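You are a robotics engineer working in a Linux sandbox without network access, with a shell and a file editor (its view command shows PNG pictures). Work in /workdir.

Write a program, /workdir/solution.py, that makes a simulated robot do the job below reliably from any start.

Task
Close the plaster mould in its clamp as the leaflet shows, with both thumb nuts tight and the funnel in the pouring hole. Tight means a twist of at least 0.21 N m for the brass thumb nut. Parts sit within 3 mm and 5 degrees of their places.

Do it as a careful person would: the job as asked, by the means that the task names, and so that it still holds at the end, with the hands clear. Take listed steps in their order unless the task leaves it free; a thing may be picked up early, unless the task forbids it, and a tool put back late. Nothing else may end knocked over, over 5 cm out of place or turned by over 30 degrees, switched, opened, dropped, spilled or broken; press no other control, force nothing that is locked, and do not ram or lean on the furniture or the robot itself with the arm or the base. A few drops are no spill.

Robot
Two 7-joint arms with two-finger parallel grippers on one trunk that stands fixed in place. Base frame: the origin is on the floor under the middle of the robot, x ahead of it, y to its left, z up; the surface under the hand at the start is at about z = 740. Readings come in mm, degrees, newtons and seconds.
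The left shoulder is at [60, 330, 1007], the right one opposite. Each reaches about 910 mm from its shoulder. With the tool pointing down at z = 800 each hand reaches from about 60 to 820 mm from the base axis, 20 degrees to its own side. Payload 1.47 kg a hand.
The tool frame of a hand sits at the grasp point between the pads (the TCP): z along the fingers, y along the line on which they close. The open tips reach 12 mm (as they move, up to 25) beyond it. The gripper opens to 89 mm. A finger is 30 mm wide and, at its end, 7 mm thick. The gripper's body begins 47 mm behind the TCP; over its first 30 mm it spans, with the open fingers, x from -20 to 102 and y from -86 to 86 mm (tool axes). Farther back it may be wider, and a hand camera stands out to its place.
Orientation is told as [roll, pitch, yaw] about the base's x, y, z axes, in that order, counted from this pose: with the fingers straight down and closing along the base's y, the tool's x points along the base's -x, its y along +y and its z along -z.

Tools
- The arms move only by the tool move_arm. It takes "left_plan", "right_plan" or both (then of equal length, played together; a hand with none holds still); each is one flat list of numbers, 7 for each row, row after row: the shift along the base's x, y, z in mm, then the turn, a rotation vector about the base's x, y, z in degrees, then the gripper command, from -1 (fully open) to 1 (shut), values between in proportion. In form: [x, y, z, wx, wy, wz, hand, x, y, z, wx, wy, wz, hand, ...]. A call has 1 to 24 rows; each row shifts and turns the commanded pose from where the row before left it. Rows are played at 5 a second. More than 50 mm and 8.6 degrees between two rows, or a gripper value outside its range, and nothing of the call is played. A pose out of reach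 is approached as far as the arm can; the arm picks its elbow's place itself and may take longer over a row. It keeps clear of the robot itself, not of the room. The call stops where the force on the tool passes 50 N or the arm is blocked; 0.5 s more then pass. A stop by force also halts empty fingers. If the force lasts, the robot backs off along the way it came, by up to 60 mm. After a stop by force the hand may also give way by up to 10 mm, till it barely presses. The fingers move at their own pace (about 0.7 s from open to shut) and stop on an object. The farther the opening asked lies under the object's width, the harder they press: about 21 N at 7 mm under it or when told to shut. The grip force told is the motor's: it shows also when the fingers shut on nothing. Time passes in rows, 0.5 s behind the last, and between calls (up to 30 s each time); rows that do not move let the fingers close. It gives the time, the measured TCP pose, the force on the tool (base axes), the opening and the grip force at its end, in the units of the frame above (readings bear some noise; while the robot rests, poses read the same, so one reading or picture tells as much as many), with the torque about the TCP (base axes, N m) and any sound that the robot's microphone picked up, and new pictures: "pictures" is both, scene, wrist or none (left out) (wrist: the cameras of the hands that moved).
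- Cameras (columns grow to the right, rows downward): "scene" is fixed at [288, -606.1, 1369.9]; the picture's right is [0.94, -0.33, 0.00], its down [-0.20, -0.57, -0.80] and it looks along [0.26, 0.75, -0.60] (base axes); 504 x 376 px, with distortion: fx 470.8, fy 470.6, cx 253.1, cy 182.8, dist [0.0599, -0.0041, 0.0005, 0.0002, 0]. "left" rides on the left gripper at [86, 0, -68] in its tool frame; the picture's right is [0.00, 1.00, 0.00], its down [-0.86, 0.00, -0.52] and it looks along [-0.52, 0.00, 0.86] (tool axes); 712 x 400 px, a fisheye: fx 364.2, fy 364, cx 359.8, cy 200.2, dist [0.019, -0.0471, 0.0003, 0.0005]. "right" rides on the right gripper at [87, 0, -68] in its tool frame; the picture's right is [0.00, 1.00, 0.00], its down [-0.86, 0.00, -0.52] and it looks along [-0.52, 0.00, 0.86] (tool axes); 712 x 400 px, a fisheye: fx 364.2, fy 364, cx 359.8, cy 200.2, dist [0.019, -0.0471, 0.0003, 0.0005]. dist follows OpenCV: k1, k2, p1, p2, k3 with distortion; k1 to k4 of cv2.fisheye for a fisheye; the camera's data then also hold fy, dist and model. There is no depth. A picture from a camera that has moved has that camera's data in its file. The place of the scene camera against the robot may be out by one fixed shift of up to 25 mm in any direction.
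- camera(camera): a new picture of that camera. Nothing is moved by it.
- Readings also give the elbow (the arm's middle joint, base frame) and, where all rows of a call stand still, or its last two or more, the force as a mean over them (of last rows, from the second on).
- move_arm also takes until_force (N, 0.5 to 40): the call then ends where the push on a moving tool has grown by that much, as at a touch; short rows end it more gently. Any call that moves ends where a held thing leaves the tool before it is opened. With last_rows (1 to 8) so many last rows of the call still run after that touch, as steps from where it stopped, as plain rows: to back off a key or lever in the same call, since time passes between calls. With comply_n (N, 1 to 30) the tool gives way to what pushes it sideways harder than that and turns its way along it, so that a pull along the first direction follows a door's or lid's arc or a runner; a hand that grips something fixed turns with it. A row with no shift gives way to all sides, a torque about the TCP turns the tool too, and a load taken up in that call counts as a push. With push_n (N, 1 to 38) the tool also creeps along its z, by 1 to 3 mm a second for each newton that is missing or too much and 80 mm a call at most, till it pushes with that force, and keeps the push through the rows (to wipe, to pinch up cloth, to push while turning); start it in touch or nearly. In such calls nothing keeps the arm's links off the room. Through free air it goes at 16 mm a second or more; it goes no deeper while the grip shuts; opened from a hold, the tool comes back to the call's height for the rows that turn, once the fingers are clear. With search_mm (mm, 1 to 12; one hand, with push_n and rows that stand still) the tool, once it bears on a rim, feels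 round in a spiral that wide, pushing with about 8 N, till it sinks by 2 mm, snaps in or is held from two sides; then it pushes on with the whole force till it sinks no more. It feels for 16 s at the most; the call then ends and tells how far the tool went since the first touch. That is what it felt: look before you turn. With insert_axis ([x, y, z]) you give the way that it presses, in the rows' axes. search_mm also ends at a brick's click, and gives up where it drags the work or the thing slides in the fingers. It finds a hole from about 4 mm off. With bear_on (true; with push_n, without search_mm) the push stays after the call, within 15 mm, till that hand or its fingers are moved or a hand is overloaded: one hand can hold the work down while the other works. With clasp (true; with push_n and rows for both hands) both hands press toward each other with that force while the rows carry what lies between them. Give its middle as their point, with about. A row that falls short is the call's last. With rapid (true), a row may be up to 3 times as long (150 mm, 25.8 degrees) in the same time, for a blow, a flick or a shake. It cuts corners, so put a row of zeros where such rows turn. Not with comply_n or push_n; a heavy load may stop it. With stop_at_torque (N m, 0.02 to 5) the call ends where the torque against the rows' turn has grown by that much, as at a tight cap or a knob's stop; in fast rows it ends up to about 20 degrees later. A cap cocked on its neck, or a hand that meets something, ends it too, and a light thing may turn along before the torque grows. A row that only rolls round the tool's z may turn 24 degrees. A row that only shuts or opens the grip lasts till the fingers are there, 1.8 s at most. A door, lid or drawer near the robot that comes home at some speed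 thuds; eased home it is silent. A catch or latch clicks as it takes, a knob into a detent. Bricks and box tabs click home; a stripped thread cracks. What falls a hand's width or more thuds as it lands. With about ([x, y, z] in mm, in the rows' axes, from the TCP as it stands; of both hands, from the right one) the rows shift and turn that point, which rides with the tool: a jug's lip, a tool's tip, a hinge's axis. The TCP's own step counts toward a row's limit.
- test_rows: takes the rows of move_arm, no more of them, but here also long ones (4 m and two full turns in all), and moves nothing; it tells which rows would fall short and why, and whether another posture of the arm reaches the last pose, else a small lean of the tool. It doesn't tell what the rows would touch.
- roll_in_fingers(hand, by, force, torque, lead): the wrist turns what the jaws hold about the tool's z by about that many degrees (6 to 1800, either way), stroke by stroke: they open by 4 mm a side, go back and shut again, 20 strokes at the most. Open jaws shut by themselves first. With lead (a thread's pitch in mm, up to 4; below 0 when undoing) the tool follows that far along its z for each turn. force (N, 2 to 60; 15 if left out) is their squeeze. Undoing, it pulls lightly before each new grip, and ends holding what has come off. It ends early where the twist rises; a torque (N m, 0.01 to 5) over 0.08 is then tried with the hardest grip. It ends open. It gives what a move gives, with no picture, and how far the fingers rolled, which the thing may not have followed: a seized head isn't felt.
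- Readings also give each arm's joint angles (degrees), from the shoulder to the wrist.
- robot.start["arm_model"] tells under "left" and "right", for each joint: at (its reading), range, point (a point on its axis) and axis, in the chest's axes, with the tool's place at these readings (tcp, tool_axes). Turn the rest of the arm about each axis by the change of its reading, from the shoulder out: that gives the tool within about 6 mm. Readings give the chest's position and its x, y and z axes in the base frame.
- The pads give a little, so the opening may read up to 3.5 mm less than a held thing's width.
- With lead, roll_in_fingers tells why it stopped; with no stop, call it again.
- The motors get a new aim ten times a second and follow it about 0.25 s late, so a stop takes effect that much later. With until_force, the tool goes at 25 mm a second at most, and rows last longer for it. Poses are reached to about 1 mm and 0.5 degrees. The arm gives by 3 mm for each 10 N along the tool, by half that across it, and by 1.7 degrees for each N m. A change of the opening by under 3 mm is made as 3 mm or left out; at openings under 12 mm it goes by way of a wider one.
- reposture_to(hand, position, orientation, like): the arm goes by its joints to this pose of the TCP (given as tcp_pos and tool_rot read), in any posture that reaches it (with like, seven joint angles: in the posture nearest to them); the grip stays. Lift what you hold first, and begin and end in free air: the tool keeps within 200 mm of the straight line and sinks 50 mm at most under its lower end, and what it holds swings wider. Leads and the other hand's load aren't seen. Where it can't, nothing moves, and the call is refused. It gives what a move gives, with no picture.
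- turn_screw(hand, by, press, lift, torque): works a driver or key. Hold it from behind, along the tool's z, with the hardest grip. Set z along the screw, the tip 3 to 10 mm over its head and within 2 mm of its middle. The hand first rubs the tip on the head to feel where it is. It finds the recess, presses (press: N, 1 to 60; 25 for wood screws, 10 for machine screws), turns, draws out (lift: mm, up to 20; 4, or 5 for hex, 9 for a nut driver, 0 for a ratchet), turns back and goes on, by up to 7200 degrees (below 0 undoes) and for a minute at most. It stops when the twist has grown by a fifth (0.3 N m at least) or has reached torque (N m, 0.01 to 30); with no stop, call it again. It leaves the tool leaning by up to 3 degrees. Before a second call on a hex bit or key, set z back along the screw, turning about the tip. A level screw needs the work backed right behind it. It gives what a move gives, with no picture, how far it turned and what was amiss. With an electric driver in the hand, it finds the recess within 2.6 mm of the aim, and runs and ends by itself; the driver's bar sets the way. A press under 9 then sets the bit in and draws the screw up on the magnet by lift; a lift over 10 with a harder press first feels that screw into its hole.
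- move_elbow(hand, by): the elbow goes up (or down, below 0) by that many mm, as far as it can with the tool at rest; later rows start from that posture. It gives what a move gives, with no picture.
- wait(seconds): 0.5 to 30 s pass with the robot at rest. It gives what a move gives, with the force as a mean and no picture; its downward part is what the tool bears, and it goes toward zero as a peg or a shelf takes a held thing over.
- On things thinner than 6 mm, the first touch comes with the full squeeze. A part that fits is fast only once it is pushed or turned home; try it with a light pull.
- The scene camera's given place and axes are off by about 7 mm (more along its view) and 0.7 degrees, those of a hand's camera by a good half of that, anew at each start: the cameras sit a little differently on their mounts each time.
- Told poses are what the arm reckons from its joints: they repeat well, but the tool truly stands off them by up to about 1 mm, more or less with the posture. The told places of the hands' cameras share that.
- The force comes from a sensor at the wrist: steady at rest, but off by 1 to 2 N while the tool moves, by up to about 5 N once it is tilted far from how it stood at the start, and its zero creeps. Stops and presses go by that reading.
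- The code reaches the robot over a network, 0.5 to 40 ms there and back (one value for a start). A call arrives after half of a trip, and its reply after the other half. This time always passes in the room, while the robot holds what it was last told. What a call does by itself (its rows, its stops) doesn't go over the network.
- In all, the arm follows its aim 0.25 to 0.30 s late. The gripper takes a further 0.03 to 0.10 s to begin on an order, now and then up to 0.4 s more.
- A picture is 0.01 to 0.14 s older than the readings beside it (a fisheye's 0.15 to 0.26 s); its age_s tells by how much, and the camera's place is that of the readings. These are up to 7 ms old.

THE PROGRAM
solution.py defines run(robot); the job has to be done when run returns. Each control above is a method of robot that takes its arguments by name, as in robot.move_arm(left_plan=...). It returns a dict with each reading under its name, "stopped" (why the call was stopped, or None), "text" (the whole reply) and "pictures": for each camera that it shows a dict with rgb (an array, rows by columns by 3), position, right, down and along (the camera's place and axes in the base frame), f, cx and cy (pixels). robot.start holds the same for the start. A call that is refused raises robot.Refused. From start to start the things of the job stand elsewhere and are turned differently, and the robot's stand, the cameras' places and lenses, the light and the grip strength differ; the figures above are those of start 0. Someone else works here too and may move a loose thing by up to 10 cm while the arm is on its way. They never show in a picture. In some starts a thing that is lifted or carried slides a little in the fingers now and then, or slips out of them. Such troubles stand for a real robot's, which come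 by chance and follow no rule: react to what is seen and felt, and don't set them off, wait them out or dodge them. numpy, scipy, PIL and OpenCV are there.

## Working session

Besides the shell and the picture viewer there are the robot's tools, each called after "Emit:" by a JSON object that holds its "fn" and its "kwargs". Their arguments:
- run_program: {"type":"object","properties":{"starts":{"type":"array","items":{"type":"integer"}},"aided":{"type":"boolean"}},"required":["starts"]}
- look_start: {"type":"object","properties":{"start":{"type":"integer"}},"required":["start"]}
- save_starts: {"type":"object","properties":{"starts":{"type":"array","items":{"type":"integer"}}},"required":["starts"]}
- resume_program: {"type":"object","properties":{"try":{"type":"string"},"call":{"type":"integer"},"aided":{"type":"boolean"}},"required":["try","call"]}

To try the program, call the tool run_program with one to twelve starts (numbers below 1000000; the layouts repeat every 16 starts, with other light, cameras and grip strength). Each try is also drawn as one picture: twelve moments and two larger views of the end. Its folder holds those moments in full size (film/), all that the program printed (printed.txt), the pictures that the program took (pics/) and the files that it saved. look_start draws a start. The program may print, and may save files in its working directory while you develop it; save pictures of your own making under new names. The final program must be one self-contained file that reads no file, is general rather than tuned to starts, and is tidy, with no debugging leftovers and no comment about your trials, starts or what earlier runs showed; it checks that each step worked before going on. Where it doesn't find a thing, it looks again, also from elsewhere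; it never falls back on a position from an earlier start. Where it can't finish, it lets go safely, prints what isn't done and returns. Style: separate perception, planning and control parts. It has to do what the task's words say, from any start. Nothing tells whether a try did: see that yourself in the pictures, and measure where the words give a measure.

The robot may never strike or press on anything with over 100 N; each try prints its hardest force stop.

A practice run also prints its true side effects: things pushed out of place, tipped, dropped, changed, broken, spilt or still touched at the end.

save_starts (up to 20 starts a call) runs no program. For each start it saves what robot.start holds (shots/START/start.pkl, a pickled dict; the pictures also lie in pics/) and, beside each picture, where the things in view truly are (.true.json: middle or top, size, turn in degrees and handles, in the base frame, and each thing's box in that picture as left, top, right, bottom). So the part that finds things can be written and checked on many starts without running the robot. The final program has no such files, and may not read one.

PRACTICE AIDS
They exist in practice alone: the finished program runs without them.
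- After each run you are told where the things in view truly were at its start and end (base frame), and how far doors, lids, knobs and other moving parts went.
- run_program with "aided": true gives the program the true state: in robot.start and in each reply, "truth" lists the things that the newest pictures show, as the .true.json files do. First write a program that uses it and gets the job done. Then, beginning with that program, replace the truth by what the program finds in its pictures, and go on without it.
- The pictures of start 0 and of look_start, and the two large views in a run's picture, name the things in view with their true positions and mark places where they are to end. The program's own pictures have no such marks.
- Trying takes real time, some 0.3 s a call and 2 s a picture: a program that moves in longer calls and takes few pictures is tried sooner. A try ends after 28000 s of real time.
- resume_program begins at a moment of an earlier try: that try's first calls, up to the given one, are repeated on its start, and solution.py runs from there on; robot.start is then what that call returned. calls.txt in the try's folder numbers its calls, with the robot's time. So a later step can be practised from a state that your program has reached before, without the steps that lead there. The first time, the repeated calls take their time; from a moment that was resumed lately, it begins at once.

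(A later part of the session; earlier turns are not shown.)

```bash
cd /workdir; cat dev/p2_percep.py
```

```text
# ======================================================================================
# Perception
# ======================================================================================

TABLE = 740.0
MAT_COLOUR = np.float32([0.93, 1.0, 1.07])


def told_pose(picture):
    pose = shift(*picture["position"])
    pose[:3, :3] = Rotation.from_matrix(np.array([picture[axis] for axis in ("right", "down", "along")]).T).as_matrix()
    return pose


class Camera:
    """A hand camera: its lens, its told mount, and the corrections that calibration finds."""

    def __init__(self, picture, tool):
        self.focal = np.array([picture["f"], picture.get("fy", picture["f"])])
        self.centre = np.array([picture["cx"], picture["cy"]])
        self.distortion = np.array(picture["dist"][:4], float)
        self.mount = inverse(tool) @ told_pose(picture)
        self.correction = np.eye(4)
        self.gains = np.ones(3, np.float32)

    def project(self, points):
        """Pixels of points given in the camera's own axes."""
        radius = np.hypot(points[..., 0], points[..., 1]) + 1e-9
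        angle = np.minimum(np.arctan2(radius, points[..., 2]), 1.3)
        bent = angle * np.polyval(np.r_[self.distortion[::-1], 1.0], angle ** 2)
        return points[..., :2] * (bent / radius)[..., None] * self.focal + self.centre

    def balance(self, rgb):
        """Take the colour cast from a picture that shows mostly mat."""
        rows, columns = rgb.shape[:2]
        middle = cv2.blur(np.float32(rgb), (5, 5))[:rows * 6 // 10, columns // 5:-columns // 5].reshape(-1, 3)
        cast = np.median(middle / (middle[:, 1:2] + 1e-3), axis=0)
        self.gains = np.float32(MAT_COLOUR / cast)


class View:
    """One picture of a hand camera."""

    def __init__(self, camera, picture, opening, datum):
        self.camera, self.opening = camera, opening
        self.told = shift(z=datum) @ told_pose(picture)
        self.tool = self.told @ inverse(camera.mount)
        self.image = np.float32(picture["rgb"]) * camera.gains

    @property
    def pose(self):
        return self.told @ self.camera.correction

    @property
    def eye(self):
        return self.pose[:3, 3]

    def project(self, points):
        return self.camera.project(apply(inverse(self.pose), points))

    def contains(self, pixels, margin=4):
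        rows, columns = self.image.shape[:2]
        inside = np.all((pixels >= margin) & (pixels < (columns - margin, rows - margin)), axis=-1)
        return inside & (np.linalg.norm((pixels - self.camera.centre) / self.camera.focal, axis=-1) < 0.97)

    def sample(self, pixels, image=None, mode=cv2.INTER_LINEAR):
        return cv2.remap(self.image if image is None else image, np.float32(pixels), None, mode)

    def hides(self, points, others=()):
        """Which points lie behind the fingers or behind the given things."""
        boxes = [(self.tool, low, high) for low, high in finger_boxes(self.opening + 1.5)]
        boxes += [(thing.pose, solid.min(axis=0) - 0.7, solid.max(axis=0) + 0.7)
                  for thing in others for solid in thing.shape.solids]
        hidden = np.zeros(len(points), bool)
        for pose, low, high in boxes:
            eye = apply(inverse(pose), self.eye)
            rays = apply(inverse(pose), points) - eye + 1e-9
            first, second = (np.array(low) - eye) / rays, (np.array(high) - eye) / rays
            enter, leave = np.minimum(first, second).max(axis=1), np.maximum(first, second).min(axis=1)
            hidden |= (enter < leave) & (enter < 0.985) & (leave > 0)
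        return hidden

    def cover(self, solids, margin):
        """Mask of the pixels that convex solids take up, grown by a margin in pixels."""
        mask = np.zeros(self.image.shape[:2], np.uint8)
        for solid in solids:
            loop = outline(solid, self.eye)
            fine = np.linspace(loop, np.roll(loop, -1, axis=0), 6, endpoint=False, axis=1).reshape(-1, 3)
            cv2.fillPoly(mask, [np.int32(self.project(fine).round())], 1)
        return cv2.dilate(mask, disc(margin)) > 0

    def finger_cover(self):
        return self.cover([apply(self.tool, corners(*box)) for box in finger_boxes(self.opening)], 12)


def disc(radius):
    return cv2.getStructuringElement(cv2.MORPH_ELLIPSE, (2 * int(radius) + 1,) * 2)


# ---- Fitting a part's edges to pictures


@dataclass
class Trace:
    """Edge points of a part, and where one picture shows them."""

    points: np.ndarray
    pixels: np.ndarray
    normals: np.ndarray
    found: np.ndarray

    def misses(self, camera, relative):
        return np.sum((camera.project(apply(relative, self.points)) - self.pixels) * self.normals, axis=1)


def trace_edges(view, shape, relative, reach, others):
    """Search across each visible edge, `reach` pixels each way; `relative` is the pose in the camera."""
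    edges = shape.edges(inverse(relative)[:3, 3])
    points = edges[:, :3]
    pixels, ahead, foot = (view.camera.project(apply(relative, at)) for at in
                           (points, points + 0.1 * edges[:, 3:6], points - edges[:, 9:] * Z))
    along = unit(ahead - pixels)
    normals = np.c_[-along[:, 1], along[:, 0]]
    wall = np.sum((foot - pixels) * normals, axis=1)
    keep = view.contains(pixels) & ~((wall > 0.5) & (wall < 4.0))
    keep &= ~view.hides(apply(view.pose @ relative, points), others)
    if not keep.any():
        return Trace(points[keep], pixels[keep], normals[keep], keep[keep])
    edges, pixels, along, normals = edges[keep], pixels[keep], along[keep], normals[keep]

    steps = np.arange(-reach - 2.5, reach + 2.6, 0.5)
    across = pixels[:, None] + normals[:, None] * steps[:, None]
    colours = sum(view.sample(across + side * along[:, None], mode=cv2.INTER_CUBIC) for side in (-1, 0, 1)) / 3
    fall = -2 * ndimage.gaussian_filter1d(np.einsum("nsc,nc->ns", colours, edges[:, 6:9]), 1.6, axis=1, order=1)
    peaks = (fall[:, 1:-1] >= fall[:, :-2]) & (fall[:, 1:-1] > fall[:, 2:]) & (np.abs(steps[1:-1]) <= reach)
    merit = np.where(peaks, fall[:, 1:-1] * (1 - 0.4 * (steps[1:-1] / reach) ** 2), 0)
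    rows, best = np.arange(len(edges)), merit.argmax(axis=1) + 1
    before, peak, after = (fall[rows, best + k] for k in (-1, 0, 1))
    place = steps[best] + np.clip(0.25 * (before - after) / np.minimum(before - 2 * peak + after, -1e-6), -0.5, 0.5)
    return Trace(edges[:, :3], pixels + normals * place[:, None], normals, merit.max(axis=1) > 4.0)


def solve_edges(shape, views, relative, slack, reaches, others=(), tolerance=1.0):
    """Find the numbers for which `relative(numbers, view)` lays the part's edges on the pictures.

    `slack` is each number's expected size. Returns them, the share of the visible edge
    points that the pictures confirm, and how many these are.
    """
    slack = np.asarray(slack, float)
    free = np.flatnonzero(slack)
    numbers = np.zeros(len(slack))
    for reach in reaches:
        traces = [trace_edges(view, shape, relative(numbers, view), reach, others) for view in views]
        found = np.concatenate([trace.found for trace in traces])
        if found.sum() < 10:
            return numbers, 0.0, 0

        def misses(at):
            return np.concatenate([trace.misses(view.camera, relative(at, view)) for trace, view in zip(traces, views)])

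        miss = misses(numbers)
        slopes = np.stack([(misses(numbers + 0.01 * np.eye(len(slack))[k]) - miss) / 0.01 for k in free], axis=1)
        step = np.zeros(len(free))
        for spread in np.array([0.6, 0.4, 0.3, 0.2, 0.2]) * reach:
            weights = found / (1 + ((miss + slopes @ step) / spread) ** 2) ** 2
            normal = slopes.T @ (slopes * weights[:, None]) + np.diag(slack[free] ** -2.0)
            step = -np.linalg.solve(normal, slopes.T @ (weights * miss) + numbers[free] / slack[free] ** 2)
        numbers[free] += step
    confirmed = found & (np.abs(misses(numbers)) < tolerance)
    return numbers, confirmed.mean(), int(confirmed.sum())


@dataclass
class Fit:
    pose: np.ndarray
    support: float
    count: int

    def good(self, support=0.6):
        return self.support >= support and self.count >= 20


def fit_pose(shape, pose, views, slack, reaches=(8, 5, 3, 2, 2), others=(), axes=None, tolerance=1.0):
    """Refine a pose; `slack` is in the given axes (the base's by default) about the part's middle."""
    frame = placed(np.eye(4) if axes is None else axes, apply(pose, shape.height / 2 * Z))
    local = inverse(frame) @ pose
    sights = {view: inverse(view.pose) @ frame for view in views}
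    numbers, support, count = solve_edges(shape, views, lambda at, view: sights[view] @ nudge(at) @ local,
                                          slack, reaches, others, tolerance)
    return Fit(frame @ nudge(numbers) @ local, support, count)


def fit_resting(thing, views, height_slack=0.0, **options):
    """Refine the place of a thing that rests on something level."""
    spins = not thing.shape.turned or abs(thing.pose[2, 2]) < 0.99
    return fit_pose(thing.shape, thing.pose, views, (10, 10, height_slack, 0, 0, 10 * spins), **options)


def calibrate(camera, views, base):
    """Correct a camera's mount from pictures of the base, whose height has to be known."""
    starts = {view: inverse(view.pose) @ base.pose for view in views}
    numbers, support, count = solve_edges(
        BASE, views, lambda at, view: inverse(nudge(at[:6])) @ starts[view] @ nudge(at[6:]),
        (8, 8, 8, 1, 1, 1, 10, 10, 0, 0.02, 0.02, 5), (24, 16, 10, 6, 4, 2, 2), tolerance=1.5)
    fit = Fit(base.pose @ nudge(numbers[6:]), support, count)
    if fit.good():
        camera.correction = camera.correction @ nudge(numbers[:6])
    return fit


# ---- Finding things on the table

CELL = 1.5
AREA_LOW, AREA_HIGH = np.array([240.0, -480.0]), np.array([930.0, 480.0])
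GRID = np.stack(np.meshgrid(*(np.arange(low, high, CELL) for low, high in zip(AREA_LOW, AREA_HIGH)),
                            indexing="ij"), axis=-1)


def cells_of(points):
    """Fractional (row, column) on the table's grid."""
    return (points[..., :2] - AREA_LOW) / CELL


def paint(grid, cells, value):
    """Fill the convex hull of the given (row, column) points."""
    hull = cv2.convexHull(np.int32(cells[:, ::-1] * 16))
    cv2.fillConvexPoly(grid, hull, value, shift=4)
    return grid


def colour_evidence(image):
    """For each colour class, how much each pixel looks like it: from -1 to 1."""
    red, green, blue = cv2.split(cv2.GaussianBlur(image, (0, 0), 0.8))
    total = red + green + blue + 30
    warmth, blueness = (green - blue) / total, (blue - red) / total
    grey = cv2.morphologyEx(green, cv2.MORPH_OPEN, disc(2))
    mat = np.percentile(grey[:len(grey) * 6 // 10], 40)
    evidence = {"warm": (warmth - 0.04) / 0.025,
                "yellow": (warmth - 0.11) / 0.04,
                "blue": (blueness - 0.13) / 0.05,
                "pink": ((red - green) / total - 2 * np.maximum(warmth, 0) - 0.03) / 0.025}
    coloured = np.clip(np.max(list(evidence.values()), axis=0), -1, 1)
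    evidence["light"] = 2 * np.log2((grey + 1) / (mat + 1)) - 1.1 - (coloured + 1)
    evidence["any"] = np.maximum(coloured, np.minimum(evidence["light"], (0.03 - blueness) / 0.015))
    return {name: np.float32(np.clip(value, -1, 1)) for name, value in evidence.items()}


class Survey:
    """Pictures of the table from several places, laid out on a level plane just above it."""

    level = TABLE + 9

    def __init__(self, views):
        self.views = views
        self.layers, self.sees = [], []
        plane = np.dstack([GRID, np.full(GRID.shape[:2], self.level)])
        for view in views:
            pixels = view.project(plane)
            sees = view.contains(pixels) & (view.sample(pixels, np.float32(view.finger_cover())) == 0)
            sees &= np.linalg.norm(plane - view.eye, axis=-1) < 2.0 * (view.eye[2] - self.level)
            self.sees.append(sees)
            self.layers.append({name: view.sample(pixels, value) * sees
                                for name, value in colour_evidence(view.image).items()})
        self.coverage = np.float32(np.sum(self.sees, axis=0))

    def shadow(self, solid, view):
        """Where a solid's vertices fall on the plane, as one view sees them."""
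        rays = solid - view.eye
        return cells_of(view.eye + rays * ((self.level - view.eye[2]) / rays[:, 2:]))

    def mean(self, colour):
        return sum(layer[colour] for layer in self.layers) / np.maximum(self.coverage, 1)

    def explain(self, thing):
        """Leave the pixels that show this thing out of further searches."""
        for view, layer in zip(self.views, self.layers):
            mask = np.zeros(GRID.shape[:2], np.uint8)
            for solid in thing.solids():
                paint(mask, self.shadow(solid, view), 1)
            mask = cv2.dilate(mask, disc(2)) > 0
            for evidence in layer.values():
                evidence[mask] = np.minimum(evidence[mask], 0)

    def watchers(self, point):
        row, column = np.clip(cells_of(point).astype(int), 0, np.array(GRID.shape[:2]) - 1)
        return [k for k, sees in enumerate(self.sees) if sees[row, column]]

    def match(self, shape, pose, span):
        """Slide a pose by up to `span` cells to where the part's shadows best match its colour."""
        middle = apply(pose, shape.height / 2 * Z)
        centre = cells_of(middle).round().astype(int)
        half = int((np.hypot(shape.length, shape.width) / 2 + shape.height + 8) / CELL)
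        solids = Thing(shape, pose).solids()[:None if shape.turned else 1]
        watchers = self.watchers(middle)
        score = np.zeros((2 * span + 1,) * 2, np.float32)
        for k in watchers:
            inside = np.zeros((2 * half + 1,) * 2, np.uint8)
            for solid in solids:
                paint(inside, self.shadow(solid, self.views[k]) - centre + half, 1)
            around = cv2.dilate(inside, disc(4)) - cv2.dilate(inside, disc(1))
            kernel = np.float32(inside / max(inside.sum(), 1) - around / max(around.sum(), 1))
            window = cv2.getRectSubPix(self.layers[k][shape.colour], (2 * (half + span) + 1,) * 2,
                                       (float(centre[1]), float(centre[0])))
            score += cv2.matchTemplate(window, kernel, cv2.TM_CCORR)
        best = np.array(np.unravel_index(score.argmax(), score.shape))
        return score.max() / max(2 * len(watchers), 1), shift(*(best - span) * CELL) @ pose

    def seeds(self, shape):
        """Middles of the tiles that hold enough of the part's colour, and the span to search."""
        span = 14 if shape.turned else 28
        coloured = np.float32(self.mean(shape.colour) > 0.3)
        size = max(3, int(0.5 * shape.width / CELL))
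        solid = cv2.blur(coloured, (size, size)) > 0.6
        tiles = np.unique(np.argwhere(solid) // (2 * span), axis=0)
        return AREA_LOW + (2 * tiles + 1) * span * CELL, span

    def candidates(self, shape, rest):
        """Likely poses of a part in one way of resting, the best first."""
        upright = shape.turned and abs(rest[2, 2]) > 0.99
        yaws = [0] if upright else np.arange(0, 360 if shape is FUNNEL else 180, 15 if shape.turned else 10)
        rest = shift(*-apply(rest, shape.height / 2 * Z)[:2]) @ rest
        seeds, span = self.seeds(shape)
        found = []
        for seed in seeds:
            score, pose = max((self.match(shape, shift(*seed, TABLE) @ turn(Z, yaw) @ rest, span)
                               for yaw in yaws), key=lambda item: item[0])
            if score > 0.3:
                found.append((score, pose))
        return sorted(found, key=lambda item: -item[0])

    def confirm(self, shape, pose, others):
        """Fit a candidate's edges in the nearest views and rate it from 0 to 1."""
        middle = apply(pose, shape.height / 2 * Z)
        views = sorted((self.views[k] for k in self.watchers(middle)), key=lambda v: np.linalg.norm(v.eye - middle))
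        if not views:
            return 0.0, pose
        reaches = (4, 3, 2) if shape.turned else (14, 10, 6, 4, 3)
        fit = fit_resting(Thing(shape, pose), views[:5], reaches=reaches, others=others, tolerance=1.8)
        return np.sqrt(fit.support * max(self.match(shape, fit.pose, 0)[0], 0)), fit.pose

    def find(self, shape, others=(), least=0.68):
        """The best instance of a part among the pixels not yet explained, or None."""
        best, thing = least, None
        for rest in shape.rests:
            for _, pose in self.candidates(shape, rest)[:4]:
                rating, pose = self.confirm(shape, pose, others)
                if rating > best:
                    best, thing = rating, Thing(shape, pose)
            if best > 0.9:
                break
        self.rating = best
        return thing

    def clutter(self):
        """Heights above the table of whatever is left unexplained; unseen ground counts as taken."""
        votes = sum(np.float32(layer["any"] > 0) for layer in self.layers)
        taken = cv2.morphologyEx(np.uint8((votes >= 0.75 * self.coverage) & (votes > 0)), cv2.MORPH_OPEN, disc(2))
        labels, count = ndimage.label(ndimage.binary_fill_holes(taken))
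        light = self.mean("light") > 0
        heights = np.float32(self.coverage == 0) * 20
        for label in range(1, count + 1):
            patch = labels == label
            inward = cv2.distanceTransform(np.uint8(patch | (self.coverage == 0)), cv2.DIST_L2, 3) * CELL
            leaning_card = patch.sum() * CELL ** 2 > 8000 and light[patch].mean() > 0.5
            heights[patch] = np.minimum(1.6 * inward[patch] + (12 if leaning_card else 70), 280 if leaning_card else 150)
        return heights
```

```bash
cd /workdir; cat dev/p3_plan.py dev/p4_ctrl.py dev/x_survey.py
```

```text
# ======================================================================================
# Planning
# ======================================================================================


class Chain:
    """The kinematics of one arm, solved for postures with the elbow up."""

    def __init__(self, start, side):
        model = start["arm_model"][side]
        chest = shift(*start["chest position"])
        chest[:3, :3] = np.array(start["chest axes"]).T
        self.home, self.limits = np.array(model["at"]), np.array(model["range"])
        self.points = apply(chest, model["point"])
        self.axes = unit(np.array(model["axis"]) @ chest[:3, :3].T)
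        tool = shift(*model["tcp"])
        tool[:3, :3] = Rotation.from_matrix(np.array(model["tool_axes"]).T).as_matrix()
        self.tool = chest @ tool
        self.shoulder = self.points[0]
        self.outward = np.sign(self.shoulder[1])

    def forward(self, joints):
        """The tool's pose, and a point and the axis of each joint."""
        spins = Rotation.from_rotvec(self.axes * (joints - self.home)[:, None], degrees=True).as_matrix()
        pose, points, axes = np.eye(4), np.empty((7, 3)), np.empty((7, 3))
        for k, (spin, point) in enumerate(zip(spins, self.points)):
            points[k], axes[k] = pose[:3, :3] @ point + pose[:3, 3], pose[:3, :3] @ self.axes[k]
            pose[:3, :3] = pose[:3, :3] @ spin
            pose[:3, 3] = points[k] - pose[:3, :3] @ point
        return pose @ self.tool, points, axes

    def solve(self, goal):
        """Joint angles for a tool pose, or None where it is not comfortably within reach."""
        wrist = apply(goal, -247 * Z) - self.shoulder
        if np.linalg.norm(wrist) > 724:
            return None
        joints = np.array([-self.outward * np.degrees(np.arctan2(wrist[1], wrist[0])), 30, 0, 85, 0, 65, 0])
        pose, _, axes = self.forward(joints)
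        twist = Rotation.from_matrix(goal[:3, :3] @ pose[:3, :3].T).as_quat(canonical=True)
        joints[6] = np.degrees(2 * np.arctan2(twist[:3] @ axes[6], twist[3]))
        for _ in range(25):
            pose, points, axes = self.forward(joints)
            error = np.r_[offset(pose, goal), -joints[2]] * (1, 1, 1, 3.5, 3.5, 3.5, 3.5)
            if np.abs(error).max() < 0.2:
                joints[6] = (joints[6] + 180) % 360 - 180
                inside = np.all((joints > self.limits[:, 0] + 7) & (joints < self.limits[:, 1] - 7))
                return joints if inside and joints[3] > 32 and joints[5] > 12 and points[4, 2] > TABLE + 110 else None
            slopes = np.vstack([np.radians(np.cross(axes, pose[:3, 3] - points).T), 3.5 * axes.T, 3.5 * np.eye(7)[2]])
            step = np.linalg.solve(slopes.T @ slopes + 0.005 * np.eye(7), slopes.T @ error)
            joints = joints + step * min(1.0, 25 / np.abs(step).max())
        return None

    @staticmethod
    def strain(joints):
        """A cost for postures near the wrist's end stops or with the arm nearly straight."""
        return (max(abs(joints[6]) - 140, 0) / 15) ** 2 + (max(55 - joints[3], 0) / 15) ** 2 + (joints[4] / 100) ** 2

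    def sweep(self, start, joints, goal, goal_joints):
        """Poses on the straight line to the goal, turned as the joints would turn the tool."""
        count = int(max(np.linalg.norm(goal[:3, 3] - start[:3, 3]) / 15, np.abs(goal_joints - joints).max() / 5)) + 1
        first, last = (offset(self.forward(q)[0], pose)[3:] for q, pose in ((joints, start), (goal_joints, goal)))
        poses = []
        for share in np.arange(1, count + 1) / count:
            pose = turn(first + share * (last - first)) @ self.forward(joints + share * (goal_joints - joints))[0]
            poses.append(placed(pose, start[:3, 3] + share * (goal[:3, 3] - start[:3, 3])))
        return poses


def box_skin(low, high, spacing):
    axes = [np.linspace(a, b, int(np.ceil((b - a) / spacing)) + 1) for a, b in zip(low, high)]
    points = np.stack(np.meshgrid(*axes), axis=-1).reshape(-1, 3)
    return points[np.any(np.isclose(points, low) | np.isclose(points, high), axis=1)]


def gripper_skin(*openings):
    """Points on the gripper's surface, with the fingers at each of the given openings."""
    skins = [box_skin(low, high, 4.0 if high[2] > 0 else 7.0) for width in openings for low, high in finger_boxes(width)]
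    return np.vstack(skins + [box_skin(low, high, 8.0 if high[2] > -60 else 18.0) for low, high in BODY_BOXES])


def part_skin(shape):
    vertices = np.vstack(shape.solids)
    return vertices if shape.turned else box_skin(vertices.min(axis=0), vertices.max(axis=0), 6.0)


class Terrain:
    """How high the things on the table stand, for keeping clear of them."""

    MARGINS = (1, 2, 3, 5, 8)
    COSTS = (np.inf, 25.0, 8.0, 3.0, 0.7, 0.0)

    def __init__(self, clutter, things):
        self.heights = clutter.copy()
        for solid in (solid for thing in things for solid in thing.solids()):
            top = paint(np.zeros_like(clutter), cells_of(solid), float(solid[:, 2].max() - TABLE))
            np.maximum(self.heights, top, out=self.heights)
        self.grown = [cv2.dilate(self.heights, disc(margin)) for margin in self.MARGINS]

    def headroom(self, points, level=-1):
        """The least height of the points above the things within a margin around them."""
        rows, columns = np.clip(cells_of(points).round().astype(int), 0, np.array(self.heights.shape) - 1).T
        return (points[:, 2] - TABLE - self.grown[level][rows, columns]).min()

    def crowding(self, points):
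        """A cost for how close the points come to things beside them; infinite if they touch."""
        level = 0
        while level < len(self.MARGINS) and self.headroom(points, level) > 0.9:
            level += 1
        return self.COSTS[level]

    def free_spots(self, radius):
        room = cv2.distanceTransform(np.uint8(self.heights == 0), cv2.DIST_L2, 5) * CELL
        return GRID[::16, ::16][room[::16, ::16] > radius]


# ======================================================================================
# Control
# ======================================================================================

FULLY_OPEN = 88.8


class Trouble(Exception):
    """A step did not go as planned; the job may be taken up again after a new look."""


class Arm:
    """One arm with its gripper and camera. Heights are counted so that the table lies at TABLE."""

    def __init__(self, robot, side):
        self.robot, self.side = robot, side
        self.chain = Chain(robot.start, side)
        self.datum = 0.0
        self.read(robot.start)
        self.aim = self.pose
        self.asked_opening = FULLY_OPEN
        self.camera = Camera(robot.start["pictures"][side], self.pose)
        self.camera.balance(robot.start["pictures"][side]["rgb"])

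    def read(self, reply):
        self.reply = reply
        self.pose = shift(z=self.datum) @ shift(*reply[self.side + "_tcp_pos"])
        self.pose[:3, :3] = Rotation.from_euler("xyz", reply[self.side + "_tool_rot"], degrees=True).as_matrix()
        self.pose = self.pose @ TOOL_DOWN
        self.joints = np.array(reply[self.side + "_joint angles"])
        self.force = np.array(reply[self.side + "_wrist_force"])
        self.moment = np.array(reply[self.side + "_moment"])
        self.opening = reply[self.side + "_width"]
        return reply["stopped"]

    def play(self, steps, **options):
        """Play rows of shift and turn; returns why the robot stopped early, or None."""
        command = float(np.clip(1 - 2 * self.asked_opening / FULLY_OPEN, -1, 1))
        for first in range(0, len(steps), 24):
            rows = steps[first:first + 24]
            plan = [value for step in rows for value in (*map(float, step), command)]
            stopped = self.read(self.robot.move_arm(**{self.side + "_plan": plan}, **options))
            if stopped:
                self.aim = self.pose
                return stopped
            for step in rows:
                self.aim = placed(turn(step[3:]) @ self.aim, self.aim[:3, 3] + step[:3])
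        return None

    def follow(self, poses, stride=40.0, **options):
        """Go through the poses, `stride` mm a row at most."""
        steps = []
        for start, goal in zip([self.aim, *poses], poses):
            step = offset(start, goal)
            count = int(max(np.linalg.norm(step[:3]) / stride, np.linalg.norm(step[3:]) / 8.0)) + 1
            steps += [step / count] * count
        return self.play(steps, **options)

    def go(self, *poses, stride=40.0):
        """Move through free air."""
        stopped = self.follow(poses, stride)
        if stopped:
            raise Trouble(f"the {self.side} arm was {stopped}")
        if np.linalg.norm(offset(self.pose, poses[-1])) > 6:
            self.aim = self.pose
            raise Trouble(f"the {self.side} arm fell short of its pose")

    def feel(self, goal, force=3.0, stride=1.5):
        """Creep toward a pose until the tool meets something; returns whether it did."""
        stopped = self.follow([goal], stride, until_force=force)
        if stopped and "as was asked" not in stopped:
            raise Trouble(f"the {self.side} arm was {stopped}")
        return bool(stopped)

    def settle(self, goal, across=0.3, height=0.7, angle=0.35, tries=8):
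        """Work off the error that the joints' friction leaves."""
        self.go(goal, stride=15.0)
        for _ in range(tries):
            error = offset(self.pose, goal)
            if np.hypot(*error[:2]) < across and abs(error[2]) < height and np.linalg.norm(error[3:]) < angle:
                break
            if self.play([0.6 * error]):
                raise Trouble(f"the {self.side} arm was stopped while settling")
            self.aim = goal

    def travel(self, goal):
        """Go by the joints to a pose in free air, into the posture with the elbow up."""
        joints = self.chain.solve(goal)
        if joints is None:
            raise Trouble(f"a pose is out of the {self.side} arm's reach")
        angles = Rotation.from_matrix((goal @ TOOL_DOWN)[:3, :3]).as_euler("xyz", degrees=True)
        try:
            stopped = self.read(self.robot.reposture_to(
                hand=self.side, position=(goal[:3, 3] - self.datum * Z).tolist(),
                orientation=angles.tolist(), like=joints.tolist()))
        except self.robot.Refused:
            return self.go(*self.chain.sweep(self.aim, self.joints, goal, joints))
        self.aim = self.pose if stopped else goal
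        if stopped:
            raise Trouble(f"the {self.side} arm was {stopped}")

    def grip(self, opening):
        self.asked_opening = opening
        self.play([np.zeros(6)])

    def rest(self):
        self.read(self.robot.wait(seconds=0.5))

    def look(self):
        self.rest()
        picture = self.robot.camera(camera=self.side)["pictures"][self.side]
        return View(self.camera, picture, self.opening, self.datum)

    def upright(self, x, y, z, yaw):
        """A pose with the fingers down; the yaw counts outward, which is the way the wrist can turn."""
        return shift(x, y, z) @ turn(Z, self.chain.outward * yaw) @ TOOL_DOWN

    def mirrored(self, x, y, z, yaw):
        return self.upright(x, self.chain.outward * y, z, yaw)

import pickle, time
np.set_printoptions(precision=2, suppress=True, linewidth=170)
PARK = (380, 330, 1080, 40)
OVERVIEWS = [(480, 30, 1010, 10), (400, 70, 1060, 10), (570, 90, 990, 10)]
SURVEY_POSES = [(660, 80, 930, 5), (520, 80, 930, 5), (370, 70, 930, 5), (370, 250, 930, 15), (520, 310, 930, 20), (690, 280, 930, 20)]
def run(robot):
    arms = [Arm(robot, s) for s in ('left', 'right')]
    for a in arms: a.travel(a.mirrored(*PARK))
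    out = {}; views = []
    for a in arms:
        for ov in OVERVIEWS:
            a.travel(a.mirrored(*ov)); top = a.look()
            sv = Survey([top]); base = sv.find(BASE, least=0.6)
            if base: break
        print(a.side, 'base', base.pose[:3, 3], heading(base.pose), sv.rating)
        c = base.pose[:3, 3]
        to = (a.chain.shoulder - c) * (1, 1, 0); d = np.linalg.norm(to)
        spot = c + unit(to) * max(0, d - 660)
        cal = [top]
        for yaw in (170, 90, 10):
            a.travel(a.upright(*spot[:2], 880, yaw)); cal.append(a.look())
        fit = calibrate(a.camera, cal, base); base.pose = fit.pose
        print('cal', offset(np.eye(4), a.camera.correction), fit.support, fit.count, base.pose[:3, 3], heading(base.pose))
        side = np.sign(apply(inverse(base.pose), a.chain.shoulder)[1])
        p = apply(base.pose, (0, 18 * side, BASE.height + tip_reach(0)))
        a.grip(0)
        a.go(a.upright(*p[:2], 860, 10), a.upright(*p[:2], p[2] + 10, 10))
        hit = a.feel(a.upright(*p[:2], p[2] - 12, 10), 2.0, 1.0); a.rest()
        print('touch', hit, a.pose[2, 3] - p[2], a.force)
        a.go(shift(z=110) @ a.aim); a.grip(FULLY_OPEN)
        sur = []
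        for sp in SURVEY_POSES:
            a.travel(a.mirrored(*sp)); sur.append(a.look())
        a.travel(a.mirrored(*PARK))
        pack = lambda v: dict(told=v.told, rgb=np.uint8((v.image / a.camera.gains).round()), opening=v.opening)
        out[a.side] = dict(cal=[pack(v) for v in cal], sur=[pack(v) for v in sur], cam=dict(a.camera.__dict__), base=base.pose)
    pickle.dump(out, open('survey.pkl', 'wb'))
```

```bash
cd /workdir; cat dev/t_base.py dev/tools_truth.py; python3 dev/tools_truth.py | head -60; ls runs; ls runs/008_start3; cat runs/008_start3/printed.txt
```

```text
import sys,time,pickle,json
src=''.join(open(f'/workdir/dev/{n}.py').read() for n in ('p0_head','p1_parts','p2_percep')); exec(src)
np.set_printoptions(precision=2,suppress=True,linewidth=160)
def truth(s):
    out={}
    for c in ['scene','right','left']:
        for t in json.load(open(f'/workdir/shots/{s}/pics/000_{c}.true.json'))['things']: out[(t['name'],tuple(t['centre']))]=t
    return list(out.values())
for s in range(16):
    st=pickle.load(open(f'/workdir/shots/{s}/start.pkl','rb')); views=[]
    for h in ('left','right'):
        tool=shift(*st[h+'_tcp_pos']); tool[:3,:3]=Rotation.from_euler('xyz',st[h+'_tool_rot'],degrees=True).as_matrix(); tool=tool@TOOL_DOWN
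        c=Camera(st['pictures'][h],tool); c.balance(st['pictures'][h]['rgb']); views.append(View(c,st['pictures'][h],88.8))
    t=time.time(); tb=[a for a in truth(s) if 'base' in a['name']][0]; line=f'{s} {tb["centre"][:2]} {tb["yaw"]%180}'
    for v in views:
        sv=Survey([v],740); b=sv.find(BASE,least=0.3)
        line+=' | none' if b is None else f' | {b.pose[:2,3]} {heading(b.pose)%180:.0f} r={sv.rating:.2f}'
    print(line,round(time.time()-t,1))
import json,sys
for s in range(16):
    seen={}
    for c in ['scene','right','left']:
        d=json.load(open(f'shots/{s}/pics/000_{c}.true.json'))
        for t in d['things']:
            seen[(t['name'],tuple(t['centre']))]=t
    print('--',s)
    for k,t in sorted(seen.items()):
        print('  ',t['name'],t['centre'],t['size'],t['yaw'],t['tilt'],t['foot_top_z'],{a:b for a,b in t.items() if a not in('name','centre','size','yaw','tilt','foot_top_z','box')} or '')
-- 0
   blue mould half [371.0, 117.0, 749.0] [88.0, 54.0, 18.0] 26.0 0 [740.0, 758.0] 
   brass guide pin [533.0, 299.0, 754.0] [10.0, 10.0, 28.0] -115.0 0 [740.0, 768.0] 
   brass guide pin [743.0, -27.0, 754.0] [10.0, 10.0, 28.0] -83.0 0 [740.0, 768.0] 
   brass thumb nut [433.0, -46.0, 747.0] [30.0, 30.0, 15.0] -1.0 0 [740.0, 755.0] 
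   brass thumb nut [726.0, -140.0, 747.0] [30.0, 30.0, 15.0] 28.0 0 [740.0, 755.0] 
   clamp bar [629.0, -185.0, 745.0] [160.0, 40.0, 10.0] 109.0 0 [740.0, 750.0] 
   mould clamp base [613.0, 58.0, 774.0] [170.0, 100.0, 68.0] 90.0 0 [740.0, 808.0] 
   pink mould half [489.0, -191.0, 749.0] [88.0, 54.0, 18.0] -112.0 0 [740.0, 758.0] 
   short upright panel [532.0, -415.0, 778.0] [66.0, 6.0, 60.0] -90.0 0 [748.0, 808.0] 
   small yellow funnel [552.0, 191.0, 760.0] [42.0, 42.0, 41.0] -139.0 0 [740.0, 781.0] 
-- 1
   blue mould half [521.0, 185.0, 749.0] [88.0, 54.0, 18.0] 162.0 0 [740.0, 758.0] 
   brass guide pin [672.0, 297.0, 754.0] [10.0, 10.0, 28.0] 110.0 0 [740.0, 768.0] 
   brass guide pin [749.0, 95.0, 754.0] [10.0, 10.0, 28.0] -152.0 0 [740.0, 768.0] 
   brass thumb nut [595.0, -273.0, 747.0] [30.0, 30.0, 15.0] 12.0 0 [740.0, 755.0] 
   brass thumb nut [642.0, 79.0, 747.0] [30.0, 30.0, 15.0] 77.0 0 [740.0, 755.0] 
   clamp bar [716.0, -18.0, 745.0] [160.0, 40.0, 10.0] -75.0 0 [740.0, 750.0] 
   mould clamp base [464.0, 42.0, 774.0] [170.0, 100.0, 68.0] -166.0 0 [740.0, 808.0] 
   pin holder [635.0, 205.0, 750.0] [160.0, 48.0, 21.0] -90.0 0 [740.0, 761.0] 
   pink mould half [610.0, -118.0, 749.0] [88.0, 54.0, 18.0] 92.0 0 [740.0, 758.0] 
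   small yellow funnel [598.0, 327.0, 760.0] [42.0, 42.0, 41.0] -126.0 0 [740.0, 781.0] 
-- 2
   blue mould half [458.0, 108.0, 749.0] [88.0, 54.0, 18.0] -71.0 0 [740.0, 758.0] 
   brass guide pin [511.0, -130.0, 754.0] [10.0, 10.0, 28.0] -113.0 0 [740.0, 768.0] 
   brass guide pin [718.0, 174.0, 754.0] [10.0, 10.0, 28.0] -20.0 0 [740.0, 768.0] 
   brass thumb nut [597.0, -107.0, 747.0] [30.0, 30.0, 15.0] -152.0 0 [740.0, 755.0] 
   brass thumb nut [735.0, 86.0, 747.0] [30.0, 30.0, 15.0] -89.0 0 [740.0, 755.0] 
   clamp bar [706.0, -336.0, 745.0] [160.0, 40.0, 10.0] -73.0 0 [740.0, 750.0] 
   long back panel [658.0, -515.0, 778.0] [138.0, 6.0, 60.0] -90.0 0 [748.0, 808.0] 
   mould clamp base [458.0, -53.0, 774.0] [170.0, 100.0, 68.0] 1.0 0 [740.0, 808.0] 
   panel holder [595.0, -515.0, 748.0] [150.0, 160.0, 16.0] -90.0 0 [740.0, 756.0] 
   pin holder [635.0, 155.0, 750.0] [160.0, 48.0, 21.0] -90.0 0 [740.0, 761.0] 
   pink mould half [489.0, -223.0, 749.0] [88.0, 54.0, 18.0] 26.0 0 [740.0, 758.0] 
   short upright panel [532.0, -515.0, 778.0] [66.0, 6.0, 60.0] -90.0 0 [748.0, 808.0] 
   short upright panel [574.0, -515.0, 778.0] [66.0, 6.0, 60.0] -90.0 0 [748.0, 808.0] 
   short upright panel [616.0, -515.0, 778.0] [66.0, 6.0, 60.0] -90.0 0 [748.0, 808.0] 
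   small yellow funnel [603.0, -4.0, 760.0] [42.0, 42.0, 41.0] -109.0 0 [740.0, 781.0] 
-- 3
   blue mould half [348.0, 7.0, 749.0] [88.0, 54.0, 18.0] 60.0 0 [740.0, 758.0] 
   brass guide pin [635.0, 259.0, 745.0] [10.0, 10.0, 28.0] -106.0 90 [738.0, 752.0] 
   brass guide pin [721.0, -49.0, 754.0] [10.0, 10.0, 28.0] 137.0 0 [740.0, 768.0] 
   brass thumb nut [718.0, 193.0, 747.0] [30.0, 30.0, 15.0] -121.0 0 [740.0, 755.0] 
   brass thumb nut [757.0, -337.0, 747.0] [30.0, 30.0, 15.0] -32.0 0 [740.0, 755.0] 
   clamp bar [544.0, -269.0, 745.0] [160.0, 40.0, 10.0] 95.0 0 [740.0, 750.0] 
   fresh square cast [810.0, 350.0, 746.0] [51.0, 51.0, 12.0] 178.0 0 [740.0, 752.0] 
   fresh square cast [890.0, 390.0, 746.0] [51.0, 51.0, 12.0] 87.0 0 [740.0, 752.0] 
   fresh square cast [900.0, 300.0, 746.0] [51.0, 51.0, 12.0] 94.0 0 [740.0, 752.0] 
   mould clamp base [575.0, -60.0, 774.0] [170.0, 100.0, 68.0] -90.0 0 [740.0, 808.0] 
   pin holder [576.0, 192.0, 750.0] [160.0, 48.0, 21.0] -98.0 0 [740.0, 761.0] 
   pink mould half [383.0, -154.0, 749.0] [88.0, 54.0, 18.0] -66.0 0 [740.0, 758.0] 
   short upright panel [532.0, -515.0, 778.0] [66.0, 6.0, 60.0] -90.0 0 [748.0, 808.0] 
   short upright panel [574.0, -515.0, 778.0] [66.0, 6.0, 60.0] -90.0 0 [748.0, 808.0] 
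   small yellow funnel [437.0, 7.0, 760.0] [42.0, 42.0, 41.0] 70.0 0 [740.0, 781.0] 
-- 4
   blue mould half [729.0, 88.0, 749.0] [88.0, 54.0, 18.0] -109.0 0 [740.0, 758.0] 
   brass guide pin [700.0, 281.0, 754.0] [10.0, 10.0, 28.0] 12.0 0 [740.0, 768.0] 
   brass guide pin [722.0, 245.0, 754.0] [10.0, 10.0, 28.0] 170.0 0 [740.0, 768.0] 
   brass thumb nut [507.0, 218.0, 747.0] [30.0, 30.0, 15.0] 18.0 0 [740.0, 755.0] 
   brass thumb nut [653.0, -68.0, 747.0] [30.0, 30.0, 15.0] 52.0 0 [740.0, 755.0] 
002_start1
003_start2
004_start11
005_start11
006_start11
007_start0
008_start3
008_start5
calls.txt
film
film.png
pics
printed.txt
solution.py
survey.pkl
left base [579.04 -58.44 740.  ] 90.33149961803609 0.725853931155489
cal [  1.87  -0.01 -11.14   0.36  -0.11  -0.13] 0.9814285714285714 1374 [574.99 -58.87 740.  ] 90.47103424153363
touch True -1.1593117554032233 [0.1 0.1 0.2]
right base [574.06 -63.65 740.  ] 90.34738195900066 0.8944776298839205
cal [ 3.81 -0.93 -2.75 -0.21 -0.08  0.34] 0.9788011695906432 1339 [574.69 -60.24 740.  ] 90.06053405682525
touch True -0.859072523231589 [0.  0.  0.2]Traceback (most recent call last):
  File "/workdir/dev/tools_truth.py", line 10, in <module>
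    print('  ',t['name'],t['centre'],t['size'],t['yaw'],t['tilt'],t['foot_top_z'],{a:b for a,b in t.items() if a not in('name','centre','size','yaw','tilt','foot_top_z','box')} or '')
    ~~~~~^^^^^^^^^^^^^^^^^^^^^^^^^^^^^^^^^^^^^^^^^^^^^^^^^^^^^^^^^^^^^^^^^^^^^^^^^^^^^^^^^^^^^^^^^^^^^^^^^^^^^^^^^^^^^^^^^^^^^^^^^^^^^^^^^^^^^^^^^^^^^^^^^^^^^^^^^^^^^^^^^^^^^^^^^^^^^^
BrokenPipeError: [Errno 32] Broken pipe
```

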